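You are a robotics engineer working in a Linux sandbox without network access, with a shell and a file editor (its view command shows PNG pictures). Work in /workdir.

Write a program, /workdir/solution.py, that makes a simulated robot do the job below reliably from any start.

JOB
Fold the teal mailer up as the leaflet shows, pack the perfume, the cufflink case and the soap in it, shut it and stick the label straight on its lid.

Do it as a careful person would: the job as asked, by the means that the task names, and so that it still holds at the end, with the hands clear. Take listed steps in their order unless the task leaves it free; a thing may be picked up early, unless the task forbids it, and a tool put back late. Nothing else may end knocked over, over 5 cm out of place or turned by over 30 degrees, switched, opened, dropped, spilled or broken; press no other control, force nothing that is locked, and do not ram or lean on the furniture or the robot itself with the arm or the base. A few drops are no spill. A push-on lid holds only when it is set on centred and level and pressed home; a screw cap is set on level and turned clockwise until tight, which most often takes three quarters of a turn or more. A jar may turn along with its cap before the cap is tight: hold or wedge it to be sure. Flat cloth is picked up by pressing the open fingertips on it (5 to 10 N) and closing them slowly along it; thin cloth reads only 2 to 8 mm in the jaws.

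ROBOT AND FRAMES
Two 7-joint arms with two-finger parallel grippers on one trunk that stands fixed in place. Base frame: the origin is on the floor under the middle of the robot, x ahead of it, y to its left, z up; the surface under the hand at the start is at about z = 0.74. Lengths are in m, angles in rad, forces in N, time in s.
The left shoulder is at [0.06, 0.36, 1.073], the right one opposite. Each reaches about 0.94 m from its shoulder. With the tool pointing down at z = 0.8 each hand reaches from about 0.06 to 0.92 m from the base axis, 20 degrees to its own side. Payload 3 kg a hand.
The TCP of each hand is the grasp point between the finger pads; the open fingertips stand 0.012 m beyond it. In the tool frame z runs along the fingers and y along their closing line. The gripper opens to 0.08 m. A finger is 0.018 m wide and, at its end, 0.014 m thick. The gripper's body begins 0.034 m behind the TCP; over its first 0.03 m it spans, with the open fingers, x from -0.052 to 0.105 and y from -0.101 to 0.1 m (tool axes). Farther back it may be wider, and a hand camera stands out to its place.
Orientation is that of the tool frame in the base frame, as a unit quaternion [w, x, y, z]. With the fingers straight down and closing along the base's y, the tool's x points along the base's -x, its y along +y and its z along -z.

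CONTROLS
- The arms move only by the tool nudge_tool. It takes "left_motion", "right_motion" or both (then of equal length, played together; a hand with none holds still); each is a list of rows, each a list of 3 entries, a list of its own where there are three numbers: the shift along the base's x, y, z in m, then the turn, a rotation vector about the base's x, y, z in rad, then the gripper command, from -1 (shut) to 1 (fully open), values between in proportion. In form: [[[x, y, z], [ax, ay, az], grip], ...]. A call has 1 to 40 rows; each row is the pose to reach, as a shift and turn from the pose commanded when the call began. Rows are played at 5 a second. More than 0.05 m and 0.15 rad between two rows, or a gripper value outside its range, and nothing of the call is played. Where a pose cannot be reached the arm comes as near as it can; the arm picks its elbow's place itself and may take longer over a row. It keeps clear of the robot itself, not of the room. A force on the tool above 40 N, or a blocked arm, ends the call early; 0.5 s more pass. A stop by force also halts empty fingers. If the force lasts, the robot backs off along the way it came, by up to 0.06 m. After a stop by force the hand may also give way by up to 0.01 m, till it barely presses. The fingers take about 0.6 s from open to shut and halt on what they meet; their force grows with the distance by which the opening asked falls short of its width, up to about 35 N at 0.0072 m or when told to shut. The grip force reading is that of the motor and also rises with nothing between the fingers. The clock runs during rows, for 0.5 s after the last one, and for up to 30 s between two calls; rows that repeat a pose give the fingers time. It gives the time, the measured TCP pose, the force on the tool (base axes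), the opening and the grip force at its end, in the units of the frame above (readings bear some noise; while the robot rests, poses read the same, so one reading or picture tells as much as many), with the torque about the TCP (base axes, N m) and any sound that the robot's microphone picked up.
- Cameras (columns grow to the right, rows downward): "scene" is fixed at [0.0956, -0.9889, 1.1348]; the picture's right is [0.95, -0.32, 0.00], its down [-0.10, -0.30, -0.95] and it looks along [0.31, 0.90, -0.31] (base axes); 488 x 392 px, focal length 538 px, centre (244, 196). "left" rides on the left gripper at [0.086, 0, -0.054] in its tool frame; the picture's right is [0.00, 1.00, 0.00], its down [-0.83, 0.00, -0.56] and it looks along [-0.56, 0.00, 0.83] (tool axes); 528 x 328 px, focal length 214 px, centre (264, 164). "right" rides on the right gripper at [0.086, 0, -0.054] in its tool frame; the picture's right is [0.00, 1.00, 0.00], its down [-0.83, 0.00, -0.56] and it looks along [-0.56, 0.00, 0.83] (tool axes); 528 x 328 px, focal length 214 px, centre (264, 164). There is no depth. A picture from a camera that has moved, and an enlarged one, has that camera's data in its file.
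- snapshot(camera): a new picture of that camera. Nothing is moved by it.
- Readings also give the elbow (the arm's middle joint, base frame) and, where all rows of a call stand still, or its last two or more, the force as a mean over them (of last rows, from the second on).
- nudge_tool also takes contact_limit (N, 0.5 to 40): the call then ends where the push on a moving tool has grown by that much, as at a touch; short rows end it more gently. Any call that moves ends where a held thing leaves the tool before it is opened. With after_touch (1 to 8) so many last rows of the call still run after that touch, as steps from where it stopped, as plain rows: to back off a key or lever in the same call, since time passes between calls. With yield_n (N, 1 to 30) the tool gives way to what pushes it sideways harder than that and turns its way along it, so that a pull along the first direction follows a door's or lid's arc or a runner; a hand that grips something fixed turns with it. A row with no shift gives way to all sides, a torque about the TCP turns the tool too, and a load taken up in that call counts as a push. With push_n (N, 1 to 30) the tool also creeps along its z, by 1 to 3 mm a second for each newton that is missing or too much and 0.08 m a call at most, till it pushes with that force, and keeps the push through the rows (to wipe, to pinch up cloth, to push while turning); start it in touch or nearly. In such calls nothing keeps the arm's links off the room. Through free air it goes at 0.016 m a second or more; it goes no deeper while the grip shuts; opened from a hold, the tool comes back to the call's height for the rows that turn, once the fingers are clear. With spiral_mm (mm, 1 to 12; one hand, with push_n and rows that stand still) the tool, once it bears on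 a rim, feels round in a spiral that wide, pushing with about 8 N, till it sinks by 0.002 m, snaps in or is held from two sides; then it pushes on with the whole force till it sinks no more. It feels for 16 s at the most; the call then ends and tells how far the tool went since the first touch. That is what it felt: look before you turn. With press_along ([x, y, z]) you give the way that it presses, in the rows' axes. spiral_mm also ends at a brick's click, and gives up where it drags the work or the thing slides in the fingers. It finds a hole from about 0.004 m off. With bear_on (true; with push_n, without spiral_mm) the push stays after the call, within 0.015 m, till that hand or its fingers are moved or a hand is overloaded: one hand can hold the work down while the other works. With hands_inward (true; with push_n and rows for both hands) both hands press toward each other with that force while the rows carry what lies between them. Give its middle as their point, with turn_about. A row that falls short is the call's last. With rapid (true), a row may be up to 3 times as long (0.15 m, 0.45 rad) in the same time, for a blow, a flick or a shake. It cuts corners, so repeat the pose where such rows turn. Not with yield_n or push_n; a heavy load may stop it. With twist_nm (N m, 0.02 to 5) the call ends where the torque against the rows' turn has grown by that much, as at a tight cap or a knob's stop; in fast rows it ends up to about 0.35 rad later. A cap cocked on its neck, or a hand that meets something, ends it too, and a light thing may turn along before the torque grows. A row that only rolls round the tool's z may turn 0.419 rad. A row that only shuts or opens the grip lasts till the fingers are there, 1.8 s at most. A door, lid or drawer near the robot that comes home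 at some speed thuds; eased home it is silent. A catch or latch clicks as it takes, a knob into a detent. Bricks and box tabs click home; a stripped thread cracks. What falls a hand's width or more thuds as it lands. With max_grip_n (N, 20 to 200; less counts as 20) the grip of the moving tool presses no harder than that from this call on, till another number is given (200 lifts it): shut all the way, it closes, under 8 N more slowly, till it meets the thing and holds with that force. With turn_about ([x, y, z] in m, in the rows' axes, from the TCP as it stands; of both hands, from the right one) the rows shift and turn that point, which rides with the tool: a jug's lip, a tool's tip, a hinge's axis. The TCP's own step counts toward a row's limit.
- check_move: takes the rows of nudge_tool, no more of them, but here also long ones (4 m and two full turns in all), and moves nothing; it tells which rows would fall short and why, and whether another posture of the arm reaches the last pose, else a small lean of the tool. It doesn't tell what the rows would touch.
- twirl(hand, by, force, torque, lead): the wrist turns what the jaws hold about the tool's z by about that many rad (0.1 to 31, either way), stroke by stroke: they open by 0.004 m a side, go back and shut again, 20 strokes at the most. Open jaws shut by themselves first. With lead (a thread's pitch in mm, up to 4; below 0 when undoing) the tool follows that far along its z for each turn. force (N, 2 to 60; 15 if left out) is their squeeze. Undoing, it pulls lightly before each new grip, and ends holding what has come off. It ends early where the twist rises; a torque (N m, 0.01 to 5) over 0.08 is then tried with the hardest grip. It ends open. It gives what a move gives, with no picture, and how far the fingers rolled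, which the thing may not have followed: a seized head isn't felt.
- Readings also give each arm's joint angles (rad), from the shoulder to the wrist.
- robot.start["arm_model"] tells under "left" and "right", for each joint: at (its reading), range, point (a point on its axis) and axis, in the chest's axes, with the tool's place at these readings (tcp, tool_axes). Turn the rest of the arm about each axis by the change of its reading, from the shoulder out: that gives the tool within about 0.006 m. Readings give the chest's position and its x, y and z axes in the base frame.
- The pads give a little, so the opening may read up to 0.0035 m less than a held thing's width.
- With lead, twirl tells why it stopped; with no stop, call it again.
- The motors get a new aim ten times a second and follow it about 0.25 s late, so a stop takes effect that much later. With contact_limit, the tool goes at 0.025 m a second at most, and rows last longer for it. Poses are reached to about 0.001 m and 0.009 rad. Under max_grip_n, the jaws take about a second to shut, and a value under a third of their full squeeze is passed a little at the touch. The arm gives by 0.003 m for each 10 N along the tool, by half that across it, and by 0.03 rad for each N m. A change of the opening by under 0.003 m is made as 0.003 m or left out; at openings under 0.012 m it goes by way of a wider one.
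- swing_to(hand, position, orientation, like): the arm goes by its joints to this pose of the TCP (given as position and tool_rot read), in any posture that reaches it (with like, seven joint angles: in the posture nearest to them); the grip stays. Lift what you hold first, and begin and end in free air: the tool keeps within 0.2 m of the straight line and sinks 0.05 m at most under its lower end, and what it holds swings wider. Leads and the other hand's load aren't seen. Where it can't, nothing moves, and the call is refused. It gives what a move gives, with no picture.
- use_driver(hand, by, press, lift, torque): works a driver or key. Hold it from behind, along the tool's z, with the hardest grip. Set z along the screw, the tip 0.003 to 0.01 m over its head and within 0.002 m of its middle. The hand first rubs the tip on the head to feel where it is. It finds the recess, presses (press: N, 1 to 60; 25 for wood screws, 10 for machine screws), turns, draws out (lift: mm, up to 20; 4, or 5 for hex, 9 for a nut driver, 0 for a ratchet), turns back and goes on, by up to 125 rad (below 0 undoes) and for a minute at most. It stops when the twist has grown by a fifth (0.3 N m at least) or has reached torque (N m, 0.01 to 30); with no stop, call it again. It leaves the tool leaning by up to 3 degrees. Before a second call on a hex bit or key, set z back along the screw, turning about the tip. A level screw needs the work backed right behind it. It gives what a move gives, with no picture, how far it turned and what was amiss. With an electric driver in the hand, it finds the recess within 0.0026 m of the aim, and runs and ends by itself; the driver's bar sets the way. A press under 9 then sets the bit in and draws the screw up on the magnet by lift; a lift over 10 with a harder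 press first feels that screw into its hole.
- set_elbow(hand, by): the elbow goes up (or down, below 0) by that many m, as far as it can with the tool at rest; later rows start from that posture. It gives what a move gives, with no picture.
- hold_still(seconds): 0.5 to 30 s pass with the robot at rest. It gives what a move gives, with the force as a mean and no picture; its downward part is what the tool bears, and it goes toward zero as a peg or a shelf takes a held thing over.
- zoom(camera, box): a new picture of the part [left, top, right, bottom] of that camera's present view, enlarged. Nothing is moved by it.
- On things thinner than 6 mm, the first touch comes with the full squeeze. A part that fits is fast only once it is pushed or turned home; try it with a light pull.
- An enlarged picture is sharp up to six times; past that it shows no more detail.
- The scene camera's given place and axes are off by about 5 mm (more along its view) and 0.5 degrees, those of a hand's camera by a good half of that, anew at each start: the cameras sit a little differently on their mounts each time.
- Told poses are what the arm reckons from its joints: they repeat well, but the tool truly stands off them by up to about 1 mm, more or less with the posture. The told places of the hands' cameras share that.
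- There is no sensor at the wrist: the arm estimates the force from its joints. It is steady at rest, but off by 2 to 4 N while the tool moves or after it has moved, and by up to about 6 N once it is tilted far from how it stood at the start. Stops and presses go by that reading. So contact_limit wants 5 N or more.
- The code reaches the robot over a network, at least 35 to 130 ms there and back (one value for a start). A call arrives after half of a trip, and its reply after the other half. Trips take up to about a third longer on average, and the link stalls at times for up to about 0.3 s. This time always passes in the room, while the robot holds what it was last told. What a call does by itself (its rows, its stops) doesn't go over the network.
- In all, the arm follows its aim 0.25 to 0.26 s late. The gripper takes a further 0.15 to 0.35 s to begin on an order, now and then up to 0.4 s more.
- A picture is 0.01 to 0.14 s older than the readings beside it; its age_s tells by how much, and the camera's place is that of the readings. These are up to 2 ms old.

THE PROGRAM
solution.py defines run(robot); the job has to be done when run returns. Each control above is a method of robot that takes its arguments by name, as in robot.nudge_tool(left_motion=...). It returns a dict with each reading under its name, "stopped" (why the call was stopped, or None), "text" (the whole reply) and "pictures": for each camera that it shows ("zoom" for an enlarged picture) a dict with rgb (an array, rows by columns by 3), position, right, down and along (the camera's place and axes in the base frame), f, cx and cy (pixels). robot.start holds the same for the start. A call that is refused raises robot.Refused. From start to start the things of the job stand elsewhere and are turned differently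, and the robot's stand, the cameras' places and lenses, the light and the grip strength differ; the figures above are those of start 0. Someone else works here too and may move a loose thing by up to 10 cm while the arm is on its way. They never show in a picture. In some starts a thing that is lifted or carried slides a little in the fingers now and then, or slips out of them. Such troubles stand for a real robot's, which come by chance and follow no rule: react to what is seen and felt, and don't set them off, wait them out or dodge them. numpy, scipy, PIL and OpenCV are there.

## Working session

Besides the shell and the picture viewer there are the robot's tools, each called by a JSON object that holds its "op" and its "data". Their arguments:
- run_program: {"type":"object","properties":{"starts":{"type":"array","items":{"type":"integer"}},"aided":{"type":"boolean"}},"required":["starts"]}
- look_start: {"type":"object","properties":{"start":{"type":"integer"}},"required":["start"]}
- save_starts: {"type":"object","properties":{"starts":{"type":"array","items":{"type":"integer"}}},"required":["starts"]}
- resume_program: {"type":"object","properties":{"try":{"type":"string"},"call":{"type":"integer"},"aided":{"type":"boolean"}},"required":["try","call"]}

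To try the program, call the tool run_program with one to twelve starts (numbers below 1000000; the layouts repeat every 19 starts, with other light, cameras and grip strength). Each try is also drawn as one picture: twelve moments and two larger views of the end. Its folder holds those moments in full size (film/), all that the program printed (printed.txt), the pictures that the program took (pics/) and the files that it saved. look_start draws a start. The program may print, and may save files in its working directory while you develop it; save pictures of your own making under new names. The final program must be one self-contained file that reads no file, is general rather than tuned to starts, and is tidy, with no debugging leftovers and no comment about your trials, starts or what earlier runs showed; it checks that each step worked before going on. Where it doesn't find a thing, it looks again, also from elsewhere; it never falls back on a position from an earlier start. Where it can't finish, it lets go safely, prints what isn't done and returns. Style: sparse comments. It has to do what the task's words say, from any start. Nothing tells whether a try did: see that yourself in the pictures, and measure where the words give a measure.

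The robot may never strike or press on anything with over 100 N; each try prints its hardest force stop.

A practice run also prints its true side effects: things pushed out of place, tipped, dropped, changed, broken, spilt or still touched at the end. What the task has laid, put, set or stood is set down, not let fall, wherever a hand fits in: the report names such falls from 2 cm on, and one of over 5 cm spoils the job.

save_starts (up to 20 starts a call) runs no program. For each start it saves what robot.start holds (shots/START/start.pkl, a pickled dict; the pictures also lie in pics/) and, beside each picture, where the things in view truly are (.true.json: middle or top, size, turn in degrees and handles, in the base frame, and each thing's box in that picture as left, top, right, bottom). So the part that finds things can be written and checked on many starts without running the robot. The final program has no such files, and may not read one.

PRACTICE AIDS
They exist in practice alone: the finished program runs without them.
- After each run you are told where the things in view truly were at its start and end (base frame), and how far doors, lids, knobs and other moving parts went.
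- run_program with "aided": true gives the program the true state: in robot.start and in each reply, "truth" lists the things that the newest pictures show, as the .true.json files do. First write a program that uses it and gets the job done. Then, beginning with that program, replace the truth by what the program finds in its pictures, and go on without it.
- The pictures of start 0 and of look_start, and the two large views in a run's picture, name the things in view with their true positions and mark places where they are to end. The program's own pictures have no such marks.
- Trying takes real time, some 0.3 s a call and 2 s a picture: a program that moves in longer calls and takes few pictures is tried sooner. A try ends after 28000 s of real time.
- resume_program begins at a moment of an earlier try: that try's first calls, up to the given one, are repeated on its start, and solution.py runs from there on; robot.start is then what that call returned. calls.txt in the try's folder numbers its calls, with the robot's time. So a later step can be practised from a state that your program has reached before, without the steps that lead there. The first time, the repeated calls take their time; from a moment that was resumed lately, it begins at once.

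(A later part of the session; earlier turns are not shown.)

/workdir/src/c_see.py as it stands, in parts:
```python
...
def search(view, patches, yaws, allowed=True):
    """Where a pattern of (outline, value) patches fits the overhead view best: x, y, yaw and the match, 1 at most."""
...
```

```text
truly, at the start (base frame, m): teal mailer middle [0.436, -0.068, 0.741], turned -176.0 degrees; perfume middle [0.524, 0.227, 0.751], turned 131.0 degrees; teal mailer inside top [0.437, -0.072, 0.743], turned -176.0 degrees; cufflink case middle [0.607, 0.119, 0.75], turned -32.0 degrees; soap middle [0.415, 0.246, 0.749], turned 44.0 degrees; label middle [0.608, -0.464, 0.815], turned -65.0 degrees; teal mailer left lid wing middle [0.552, -0.238, 0.741], turned to 0.0 degrees (shut 90.0, open 0.0); teal mailer left back ear middle [0.556, -0.148, 0.741], turned to 0.0 degrees (shut 90.0, open 0.0); teal mailer left inner wall middle [0.624, -0.054, 0.741], turned to 0.0 degrees (shut 90.0, open 0.0); teal mailer left wall top middle [0.591, -0.056, 0.741], turned to 0.0 degrees (shut 90.0, open 0.0); label feeder middle [0.645, -0.446, 0.777], turned -65.0 degrees; teal mailer left outer wall middle [0.557, -0.059, 0.741], turned to -0.0 degrees (shut 90.0, open 0.0); teal mailer lid middle [0.45, -0.245, 0.741], turned to -0.0 degrees (shut 90.0, open 0.0); teal mailer back wall middle [0.443, -0.158, 0.741], turned to -0.0 degrees (shut 90.0, open 0.0); teal mailer tuck flap middle [0.457, -0.329, 0.741], turned to -0.0 degrees (shut 90.0, open 0.0); leaflet middle [0.838, 0.185, 0.873], turned -92.0 degrees
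truly, at the end (base frame, m): label middle [0.479, 0.03, 0.802], turned -85.0 degrees; teal mailer right wall top middle [0.482, -0.028, 0.803], turned to 78.3 degrees (shut 90.0, open 0.0); teal mailer left wall top middle [0.471, 0.147, 0.803], turned to 77.6 degrees (shut 90.0, open 0.0); teal mailer right outer wall middle [0.483, -0.032, 0.772], turned to 89.7 degrees (shut 90.0, open 0.0); teal mailer right lid wing middle [0.482, -0.019, 0.778], turned to 92.5 degrees (shut 90.0, open 0.0); teal mailer right inner wall middle [0.482, -0.024, 0.774], turned to 100.8 degrees (shut 90.0, open 0.0); teal mailer left outer wall middle [0.47, 0.15, 0.772], turned to 89.7 degrees (shut 90.0, open 0.0); teal mailer left inner wall middle [0.471, 0.143, 0.774], turned to 101.5 degrees (shut 90.0, open 0.0); teal mailer lid middle [0.477, 0.059, 0.8], turned to 91.5 degrees (shut 90.0, open 0.0); teal mailer front wall middle [0.417, 0.055, 0.772], turned to 89.6 degrees (shut 90.0, open 0.0); teal mailer back wall middle [0.535, 0.063, 0.772], turned to 90.8 degrees (shut 90.0, open 0.0); leaflet middle [0.838, 0.185, 0.873], turned -92.0 degrees; label feeder middle [0.646, -0.446, 0.777], turned -64.0 degrees
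truly, parts that move: teal mailer left lid wing turns from 90 (shut) to 0 (open) degrees: 0 at the start, -14.5 to 161.8 on the way, 91.6 at the end; teal mailer left back ear turns from 90 (shut) to 0 (open) degrees: 0 at the start, -18.6 to 91.8 on the way, 89.5 at the end; teal mailer left inner wall turns from 90 (shut) to 0 (open) degrees: 0 at the start, 0 to 126.7 on the way, 101.5 at the end; teal mailer left wall top turns from 90 (shut) to 0 (open) degrees: 0 at the start, 0 to 79.8 on the way, 77.6 at the end; teal mailer left outer wall turns from 90 (shut) to 0 (open) degrees: -0 at the start, -0 to 90.5 on the way, 89.7 at the end; teal mailer lid turns from 90 (shut) to 0 (open) degrees: -0 at the start, -2.2 to 91.5 on the way, 91.5 at the end; teal mailer back wall turns from 90 (shut) to 0 (open) degrees: -0 at the start, -0 to 144.5 on the way, 90.8 at the end; teal mailer tuck flap turns from 90 (shut) to 0 (open) degrees: -0 at the start, -0 to 104.1 on the way, 88 at the end

start 110: the program ran to its end; ended at 860 s after 403 calls; force stops 0; side effects: none; picture: runs/082_start110/film.png
truly, at the start (base frame, m): teal mailer middle [0.372, -0.081, 0.741], turned -110.0 degrees; perfume middle [0.607, 0.147, 0.751], turned -85.0 degrees; teal mailer inside top [0.376, -0.082, 0.743], turned -110.0 degrees; cufflink case middle [0.476, 0.359, 0.75], turned -166.0 degrees; soap middle [0.422, 0.212, 0.749], turned 13.0 degrees; label middle [0.619, -0.403, 0.815], turned -89.0 degrees; teal mailer left inner wall middle [0.436, 0.097, 0.741], turned to 0.0 degrees (shut 90.0, open 0.0); teal mailer tuck flap middle [0.618, -0.17, 0.741], turned to -0.0 degrees (shut 90.0, open 0.0); teal mailer lid middle [0.539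, -0.141, 0.741], turned to -0.0 degrees (shut 90.0, open 0.0); teal mailer right lid wing middle [0.505, -0.238, 0.741], turned to 0.0 degrees (shut 90.0, open 0.0); teal mailer left wall top middle [0.425, 0.065, 0.741], turned to 0.0 degrees (shut 90.0, open 0.0); teal mailer back wall middle [0.456, -0.111, 0.741], turned to -0.0 degrees (shut 90.0, open 0.0); teal mailer right back ear middle [0.416, -0.218, 0.741], turned to 0.0 degrees (shut 90.0, open 0.0); teal mailer left lid wing middle [0.574, -0.046, 0.741], turned to 0.0 degrees (shut 90.0, open 0.0); label feeder middle [0.66, -0.402, 0.777], turned -89.0 degrees; teal mailer left outer wall middle [0.413, 0.033, 0.741], turned to -0.0 degrees (shut 90.0, open 0.0)
truly, at the end (base frame, m): label middle [0.465, -0.028, 0.802], turned -83.0 degrees; teal mailer left wall top middle [0.458, 0.092, 0.803], turned to 77.4 degrees (shut 90.0, open 0.0); teal mailer right wall top middle [0.474, -0.083, 0.803], turned to 78.0 degrees (shut 90.0, open 0.0); teal mailer left outer wall middle [0.457, 0.095, 0.772], turned to 89.7 degrees (shut 90.0, open 0.0); teal mailer right lid wing middle [0.474, -0.075, 0.778], turned to 90.4 degrees (shut 90.0, open 0.0); teal mailer right outer wall middle [0.474, -0.086, 0.772], turned to 89.7 degrees (shut 90.0, open 0.0); teal mailer right inner wall middle [0.473, -0.079, 0.774], turned to 101.1 degrees (shut 90.0, open 0.0); teal mailer left inner wall middle [0.458, 0.088, 0.774], turned to 101.8 degrees (shut 90.0, open 0.0); teal mailer lid middle [0.466, 0.004, 0.8], turned to 91.5 degrees (shut 90.0, open 0.0); teal mailer front wall middle [0.407, -0.001, 0.772], turned to 89.6 degrees (shut 90.0, open 0.0); teal mailer back wall middle [0.524, 0.01, 0.772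], turned to 90.8 degrees (shut 90.0, open 0.0); label feeder middle [0.66, -0.402, 0.777], turned -89.0 degrees; leaflet middle [0.847, 0.116, 0.873], turned -90.0 degrees
truly, parts that move: teal mailer left inner wall turns from 90 (shut) to 0 (open) degrees: 0 at the start, 0 to 126.8 on the way, 101.8 at the end; teal mailer tuck flap turns from 90 (shut) to 0 (open) degrees: -0 at the start, -0 to 103.1 on the way, 88 at the end; teal mailer lid turns from 90 (shut) to 0 (open) degrees: -0 at the start, -2.2 to 91.5 on the way, 91.5 at the end; teal mailer right lid wing turns from 90 (shut) to 0 (open) degrees: 0 at the start, -0.1 to 159.4 on the way, 90.4 at the end; teal mailer left wall top turns from 90 (shut) to 0 (open) degrees: 0 at the start, 0 to 79.6 on the way, 77.4 at the end; teal mailer back wall turns from 90 (shut) to 0 (open) degrees: -0 at the start, -0 to 144.3 on the way, 90.8 at the end; teal mailer right back ear turns from 90 (shut) to 0 (open) degrees: 0 at the start, -18 to 90 on the way, 89.5 at the end; teal mailer left lid wing turns from 90 (shut) to 0 (open) degrees: 0 at the start, -14.1 to 163 on the way, 92.8 at the end

start 111: the program ran to its end; ended at 916 s after 460 calls; force stops 0; side effects: none; picture: runs/082_start111/film.png
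truly, at the start (base frame, m): teal mailer middle [0.472, -0.152, 0.741], turned 128.0 degrees; perfume middle [0.422, 0.263, 0.751], turned -171.0 degrees; teal mailer inside top [0.469, -0.154, 0.743], turned 128.0 degrees; cufflink case middle [0.503, 0.171, 0.75], turned -146.0 degrees; soap middle [0.33, 0.169, 0.749], turned 2.0 degrees; label middle [0.401, -0.466, 0.815], turned -124.0 degrees; leaflet middle [0.789, 0.122, 0.873], turned -88.0 degrees; teal mailer left outer wall middle [0.547, -0.247, 0.741], turned to -0.0 degrees (shut 90.0, open 0.0); teal mailer left back ear middle [0.473, -0.295, 0.741], turned to 0.0 degrees (shut 90.0, open 0.0); teal mailer left wall top middle [0.568, -0.274, 0.741], turned to 0.0 degrees (shut 90.0, open 0.0); teal mailer back wall middle [0.401, -0.207, 0.741], turned to -0.0 degrees (shut 90.0, open 0.0); teal mailer left inner wall middle [0.588, -0.3, 0.741], turned to 0.0 degrees (shut 90.0, open 0.0); teal mailer left front ear middle [0.611, -0.187, 0.741], turned to -0.0 degrees (shut 90.0, open 0.0); teal mailer front wall middle [0.542, -0.097, 0.741], turned to 0.0 degrees (shut 90.0, open 0.0); teal mailer left lid wing middle [0.394, -0.342, 0.741], turned to 0.0 degrees (shut 90.0, open 0.0); teal mailer lid middle [0.332, -0.261, 0.741], turned to -0.0 degrees (shut 90.0, open 0.0)
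truly, at the end (base frame, m): label middle [0.487, -0.023, 0.802], turned -85.0 degrees; teal mailer right wall top middle [0.491, -0.08, 0.803], turned to 78.7 degrees (shut 90.0, open 0.0); teal mailer left wall top middle [0.483, 0.095, 0.803], turned to 77.6 degrees (shut 90.0, open 0.0); teal mailer right outer wall middle [0.491, -0.083, 0.772], turned to 89.7 degrees (shut 90.0, open 0.0); teal mailer right lid wing middle [0.491, -0.071, 0.778], turned to 91.7 degrees (shut 90.0, open 0.0); teal mailer left outer wall middle [0.483, 0.099, 0.772], turned to 89.7 degrees (shut 90.0, open 0.0); teal mailer right inner wall middle [0.491, -0.076, 0.774], turned to 100.5 degrees (shut 90.0, open 0.0); teal mailer left inner wall middle [0.483, 0.092, 0.774], turned to 101.5 degrees (shut 90.0, open 0.0); teal mailer lid middle [0.488, 0.008, 0.8], turned to 91.5 degrees (shut 90.0, open 0.0); teal mailer front wall middle [0.428, 0.005, 0.772], turned to 89.6 degrees (shut 90.0, open 0.0); teal mailer tuck flap middle [0.431, 0.005, 0.771], turned to 88.1 degrees (shut 90.0, open 0.0); teal mailer back wall middle [0.546, 0.011, 0.772], turned to 90.8 degrees (shut 90.0, open 0.0); leaflet middle [0.789, 0.122, 0.873], turned -88.0 degrees; label feeder middle [0.435, -0.489, 0.777], turned -124.0 degrees
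truly, parts that move: teal mailer left outer wall turns from 90 (shut) to 0 (open) degrees: -0 at the start, -0 to 90.6 on the way, 89.7 at the end; teal mailer left back ear turns from 90 (shut) to 0 (open) degrees: 0 at the start, -20.2 to 91.6 on the way, 89.5 at the end; teal mailer left wall top turns from 90 (shut) to 0 (open) degrees: 0 at the start, 0 to 79.7 on the way, 77.6 at the end; teal mailer back wall turns from 90 (shut) to 0 (open) degrees: -0 at the start, -0 to 145.1 on the way, 90.8 at the end; teal mailer left inner wall turns from 90 (shut) to 0 (open) degrees: 0 at the start, 0 to 127.1 on the way, 101.5 at the end; teal mailer left front ear turns from 90 (shut) to 0 (open) degrees: -0 at the start, -27.9 to 93.5 on the way, 89.5 at the end; teal mailer front wall turns from 90 (shut) to 0 (open) degrees: 0 at the start, 0 to 146.7 on the way, 89.6 at the end; teal mailer left lid wing turns from 90 (shut) to 0 (open) degrees: 0 at the start, -14.3 to 159.8 on the way, 91.7 at the end
```

```bash
cd /workdir; for r in 080_start21 080_start24 081_start22 081_start27; do echo == $r; ./lg $r 20 22 200 | sed -e 's/perfume=[^ ]* //; s/case=[^ ]* //; s/soap=[^ ]* //' | cut -c1-130; done; tail -32 runs/082_start105/calls.txt | cut -c1-150; ls runs/082_start105/pics | tail -14
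```

```text
== 080_start21
#### unit 20 stick call 414
  >find label  match=0.14 share=0.80 
  >find label 699,-281,-94 match=0.55 share=0.09 -9.4,88.4,-0.4
  >find label 699,-281,-92 match=0.65 share=0.59 -8.9,87.8,1.6
  >find label 699,-281,-92 match=0.54 share=0.10 -8.9,87.8,1.6
  >find label 348,-551,-94 match=0.75 share=0.24 -0.2,-2.0,-0.2
  >find label 348,-549,-94 match=0.85 share=0.16 0.2,-0.3,0.4
433 861s take_label+4   label=352,-546,824,-92,17 
434 864s take_label+5   label=351,-548,871,-92,22 
435 864s take_label+6   label=351,-547,900,-92,22 
436 869s show_label+2   label=518,20,864,-92,29 
437 870s show_label+3   label=518,19,841,-92,30 
  >held 519.5,20.8,-94.9,104.1,-5.3,-26.9 0.92
439 871s straighten+12   label=514,21,846,-93,29 
  >held 513.2,24.8,-92.3,114.3,2.7,-36.2 0.87
441 872s straighten+12   label=514,17,843,-92,30 
  >held 513.0,22.5,-93.1,114.0,1.0,-38.5 0.84
443 873s straighten+12   label=516,16,842,-92,30 
445 881s lay_label+6   label=516,18,817,-92,27 
446 883s lay_label+7 lF=-5,-1,8  label=516,18,817,-92,38 
447 887s lay_label+8 lF=-3,-0,7  label=516,16,812,-92,27 
448 889s lay_label+9   label=517,13,802,-91,2 
  >look 516,49,-93 share=0.72 ov=0.55 err=0.8,-0.9,-0.2
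  >find label 518,12,-91 match=0.83 share=0.34 -0.4,-0.7,0.4
  >find label 518,12,-91 match=0.83 share=0.34 -0.4,-0.7,0.4
== 080_start24
#### unit 20 stick call 412
  >find label  match=0.11 share=0.77 
  >find label 438,-491,-55 match=0.87 share=0.13 0.0,-0.6,-0.1
418 846s take_label+4   label=440,-484,824,-52,16 
419 848s take_label+5   label=440,-486,870,-52,22 
420 849s take_label+6   label=440,-486,900,-52,22 
421 854s show_label+2   label=501,-32,862,-84,30 
422 855s show_label+3   label=501,-32,840,-84,31 
  >held 503.0,-30.9,-87.6,102.2,-6.3,-27.3 1.00
424 856s straighten+12   label=495,-31,845,-87,29 
  >held 496.5,-30.9,-86.9,106.3,0.4,-27.2 1.00
428 865s lay_label+6   label=496,-30,818,-87,29 
429 867s lay_label+7 lF=-2,-0,7 rF=6,4,2  label=493,-30,817,-86,37 
430 871s lay_label+8   label=492,-34,802,-85,2 
433 882s press_label+3   mailer=495,-3,741,-87,0 
434 891s press_label+3   
  >look 496,-4,-87 share=0.66 ov=0.53 err=0.8,-0.8,0.5
  >find label 493,-36,-84 match=0.80 share=0.56 0.2,-1.3,1.0
  >find label 493,-36,-84 match=0.80 share=0.56 0.2,-1.3,1.0
== 081_start22
#### unit 20 stick call 420
  >find label  match=0.13 share=0.90 
  >find label 635,-425,-89 match=0.83 share=0.19 0.4,1.6,0.0
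426 867s take_label+4   label=639,-426,824,-88,17 
427 869s take_label+5   label=640,-427,871,-88,23 
428 870s take_label+6   label=640,-427,900,-88,22 
429 875s show_label+2   label=489,-11,864,-75,30 
430 876s show_label+3   label=489,-11,841,-75,31 
431 shot  label=489,-11,841,-75,29
  >held 487.5,-9.9,-78.0,105.0,-4.6,-26.2 0.97
432 877s straighten+12   label=484,-8,846,-77,29 
  >held 483.1,-7.2,-77.3,108.2,-0.4,-25.3 1.00
436 886s lay_label+6   label=483,-7,819,-77,29 
437 888s lay_label+7 lF=0,-2,11  label=483,-8,818,-77,34 
438 892s lay_label+8 lF=-0,-1,8  label=482,-5,817,-75,48 
439 894s lay_label+9   label=484,-12,802,-75,2 
  >look 475,19,-77 share=0.84 ov=0.59 err=-0.5,1.8,0.2 RLW:79/92
  >find label 484,-12,-74 match=0.77 share=0.27 -1.0,0.7,1.2
  >find label 484,-12,-74 match=0.77 share=0.27 -1.0,0.7,1.2
== 081_start27
#### unit 20 stick call 431
  >find label  match=0.15 share=0.71 
  >find label 561,-421,-88 match=0.80 share=0.14 -1.0,-0.8,-0.2
438 894s take_label+4   label=565,-417,824,-85,16 
439 897s take_label+5   label=565,-419,869,-85,23 
440 898s take_label+6   label=565,-419,900,-85,22 
441 903s show_label+2   label=503,86,862,-77,30 
442 904s show_label+3   label=502,85,839,-77,30 
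  >held 502.3,86.0,-80.5,102.9,-6.3,-26.4 1.00
444 905s straighten+12   label=499,87,844,-80,29 
  >held 498.1,87.7,-80.1,107.0,0.6,-26.5 1.00
448 914s lay_label+6   label=499,87,817,-81,29 
449 916s lay_label+7 lF=-2,-0,13  label=498,86,817,-81,35 
450 920s lay_label+8 lF=-2,-1,11  label=497,90,817,-79,47 
451 922s lay_label+9   mailer=492,115,741,-81,0 label=498,82,802,-79,2 
454 940s press_label+3   mailer=493,113,741,-81,0 label=500,81,802,-78,2 
  >look 494,113,-81 share=0.69 ov=0.46 err=0.8,-0.3,0.5 LLW:-38/91
  >find label 501,80,-77 match=0.79 share=0.36 0.6,-0.9,0.5
  >find label 501,80,-77 match=0.79 share=0.36 0.6,-0.9,0.5
411 814.2 s nudge_tool
412 817.6 s nudge_tool
413 820.0 s nudge_tool
414 820.9 s nudge_tool
415 825.9 s nudge_tool
416 826.8 s nudge_tool
417 826.9 s snapshot
418 828.2 s nudge_tool
419 828.2 s snapshot
420 829.4 s nudge_tool
421 829.5 s snapshot
422 830.3 s nudge_tool
423 836.6 s nudge_tool
424 838.4 s nudge_tool
425 840.5 s nudge_tool
426 844.4 s nudge_tool
427 846.4 s nudge_tool
428 847.1 s nudge_tool
429 855.7 s nudge_tool
430 864.2 s nudge_tool
431 865.6 s nudge_tool
432 866.5 s nudge_tool
433 870.3 s nudge_tool
434 872.7 s swing_to
435 872.9 s snapshot
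436 872.9 s snapshot
437 875.1 s nudge_tool
438 875.1 s snapshot
439 876.9 s nudge_tool
440 879.0 s nudge_tool
441 879.1 s snapshot
442 880.9 s nudge_tool
468_left.json
468_left.png
470_left.json
470_left.png
472_left.json
472_left.png
487_left.json
487_left.png
488_right.json
488_right.png
490_left.json
490_left.png
493_right.json
493_right.png
```

```bash
cd /workdir && cat > /tmp/a.py <<'E'
from PIL import Image
import glob
d='/workdir/runs/082_start105/pics/'
ims=[Image.open(d+n) for n in ('468_left.png','470_left.png','472_left.png','487_left.png')]
o=Image.new('RGB',(1056,656))
for i,m in enumerate(ims): o.paste(m,(528*(i%2),328*(i//2)))
o.save('/tmp/m.png')
E
python3 /tmp/a.py; cat > /tmp/b.py <<'E'
import re,glob,numpy as np
for f in sorted(glob.glob('/workdir/runs/08[01]*/log.txt')):
    L=open(f).read().split('#### unit 20')
    if len(L)<2: continue
    my=float(re.findall(r'mailer=\d+,-?\d+,\d+,(-?\d+)',L[0])[-1]);o=[]
    for l in L[1].split('\n'):
        m=re.search(r'^\d+ \d+s (\S+) .*label=(\d+),(-?\d+),(\d+),(-?\d+),(\d+)',l)
        k=re.search(r'mailer=\d+,-?\d+,\d+,(-?\d+)',l)
        if k: my=float(k[1])
        if m and not m[1].startswith('take'): o.append(f"{m[1][:2]}{m[1].split('+')[1]}:{float(m[5])-my:+.0f}/{m[6]}")
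        if '>held' in l: v=l.split()[1].split(',');o.append(f"[{float(v[2])-my:+.1f} p{v[4]} r{v[5]} {l.split()[2]}]")
    print(f.split('/')[-2][4:],*[x for x in o if not x.startswith('sh2')])
E
python3 /tmp/b.py
```

```text
start21 sh3:+2/30 [-0.9 p-5.3 r-26.9 0.92] st12:+1/29 [+1.7 p2.7 r-36.2 0.87] st12:+2/30 [+0.9 p1.0 r-38.5 0.84] st12:+2/30 la6:+2/27 la7:+2/38 la8:+2/27 la9:+3/2
start23 sh3:+3/30 [-1.0 p-8.3 r-28.9 1.00] st12:+0/29 [+1.8 p2.8 r-26.8 1.00] [+0.4 p-2.3 r-27.7 0.89] la6:+0/29 la7:+0/39 la8:-2/52 la9:-2/2
start24 sh3:+4/31 [+0.4 p-6.3 r-27.3 1.00] st12:+1/29 [+1.1 p0.4 r-27.2 1.00] la6:+1/29 la7:+2/37 la8:+3/2
start25 sh3:+3/31 [-1.1 p-7.3 r-27.2 1.00] st12:+0/29 [+0.7 p2.4 r-26.0 1.00] st12:+0/29 [-1.0 p-1.7 r-27.1 0.98] la6:+0/29 la7:+0/36 la8:-1/47 la9:+0/2
start28 sh3:+3/31 [-0.7 p-6.8 r-27.3 0.98] st12:+0/29 [+1.3 p1.9 r-26.5 1.00] la6:+1/29 la7:+2/38 la8:+2/34 la9:+3/2
start37 sh3:+1/30 [-2.5 p-6.9 r-27.5 1.00] st12:-1/29 [+0.3 p1.9 r-26.5 1.00] la6:+0/29 la7:+0/37 la8:+1/3
start19 sh3:+2/31 [-2.1 p-7.9 r-28.9 1.00] st12:-1/29 [+0.7 p2.9 r-26.9 1.00] st12:+0/29 [-0.9 p-1.7 r-25.6 1.00] la6:-1/29 la7:+0/40 la8:-2/28 la9:-1/2
start20 sh3:+1/30 [-2.1 p-6.9 r-28.3 1.00] st12:-1/29 [+0.6 p1.4 r-26.6 1.00] la6:+0/29 la7:+0/35 la8:+0/60 la9:-1/2
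start22 sh3:+2/31 [-1.0 p-4.6 r-26.2 0.97] st12:+0/29 [-0.3 p-0.4 r-25.3 1.00] la6:+0/29 la7:+0/34 la8:+2/48 la9:+2/2
start27 sh3:+5/30 [+1.5 p-6.3 r-26.4 1.00] st12:+2/29 [+1.9 p0.6 r-26.5 1.00] la6:+1/29 la7:+1/35 la8:+3/47 la9:+2/2 pr3:+3/2
start29 sh3:+4/30 [-0.7 p-8.7 r-27.7 1.00] st12:+0/29 [+2.5 p4.0 r-26.9 1.00] st12:+1/30 [-0.6 p-2.5 r-28.0 1.00] st12:+1/29 [+1.7 p1.9 r-26.6 1.00] la6:+1/28 la7:+0/36 la8:+0/32 la9:+1/2
start32 sh3:+5/31 [+1.4 p-7.8 r-28.5 1.00] st12:+0/29 [+1.2 p1.3 r-27.2 1.00] la6:+1/30 la7:+1/37 la8:-2/58 la9:-1/2
start33 sh3:+3/31 [-1.7 p-8.5 r-28.6 1.00] st12:+0/29 [+1.7 p3.6 r-26.4 1.00] st12:+0/29 [-0.1 p-0.8 r-26.0 1.00] la6:+0/29 la7:+1/39 la8:+0/52 la9:-1/2
start34 sh3:+4/31 [-0.1 p-8.5 r-27.9 1.00] st12:+0/29 [+1.8 p3.7 r-26.1 1.00] st12:+1/29 [+0.2 p-0.8 r-25.9 1.00] la6:+1/29 la7:+1/36 la8:+1/46 la9:+2/2
start35 sh3:+2/30 [-2.1 p-7.4 r-27.5 1.00] st12:+0/29 [+1.6 p3.1 r-25.6 1.00] st12:+0/29 [-1.0 p-1.8 r-26.8 1.00] st12:+0/29 la6:+0/29 la7:-1/37 la8:+0/60 la9:+0/2
start36 sh3:+3/31 [-0.3 p-7.3 r-28.0 1.00] st12:+0/29 [+1.2 p2.7 r-25.8 1.00] st12:+1/29 [+0.2 p-1.3 r-25.5 1.00] la6:+0/29 la7:+1/37 la8:+1/34 la9:+2/2
start49 sh3:+1/30 [-1.9 p-7.1 r-28.1 1.00] st12:+0/29 [+1.0 p2.4 r-26.1 1.00] la6:+0/29 la7:+1/36 la8:+0/50 la9:+0/2 pr3:-1/2
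```

View /tmp/m.png

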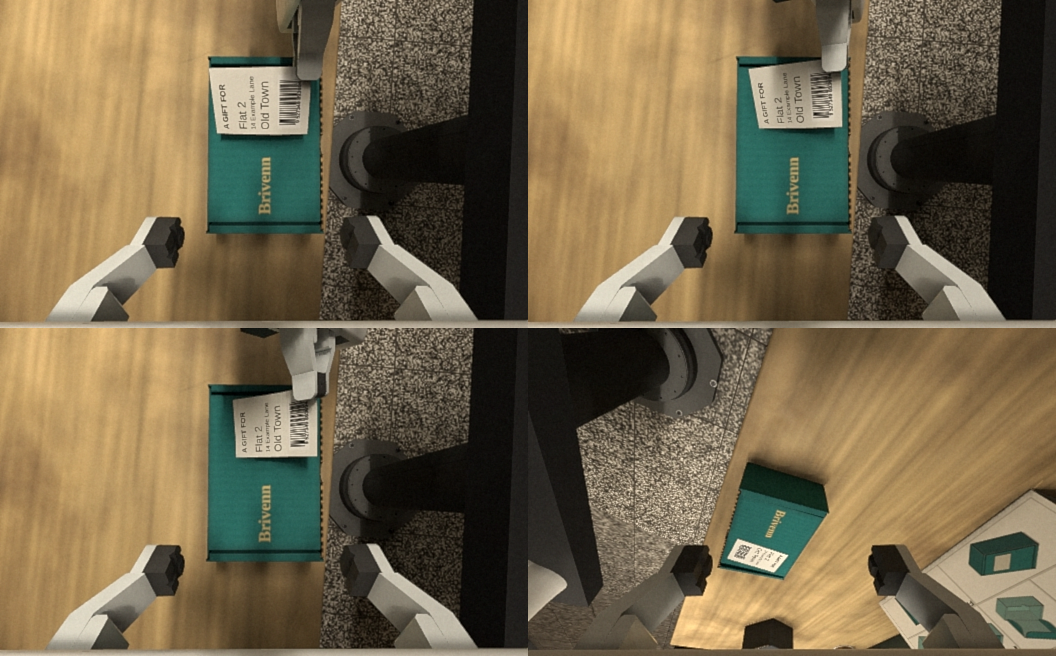

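```bash
cd /workdir && ls && cmp solution.py dev/final_v1.py && wc -l src/*.py
```

```text
build
dev
ed
fk
fkq
last
lg
mk
pics
py
runs
shots
solution.py
src
start0
zs
  122 src/a_head.py
  191 src/b_shapes.py
  237 src/c_see.py
  220 src/d_arms.py
  327 src/e_steps.py
  138 src/f_plan.py
  476 src/g_job.py
 1711 total
```

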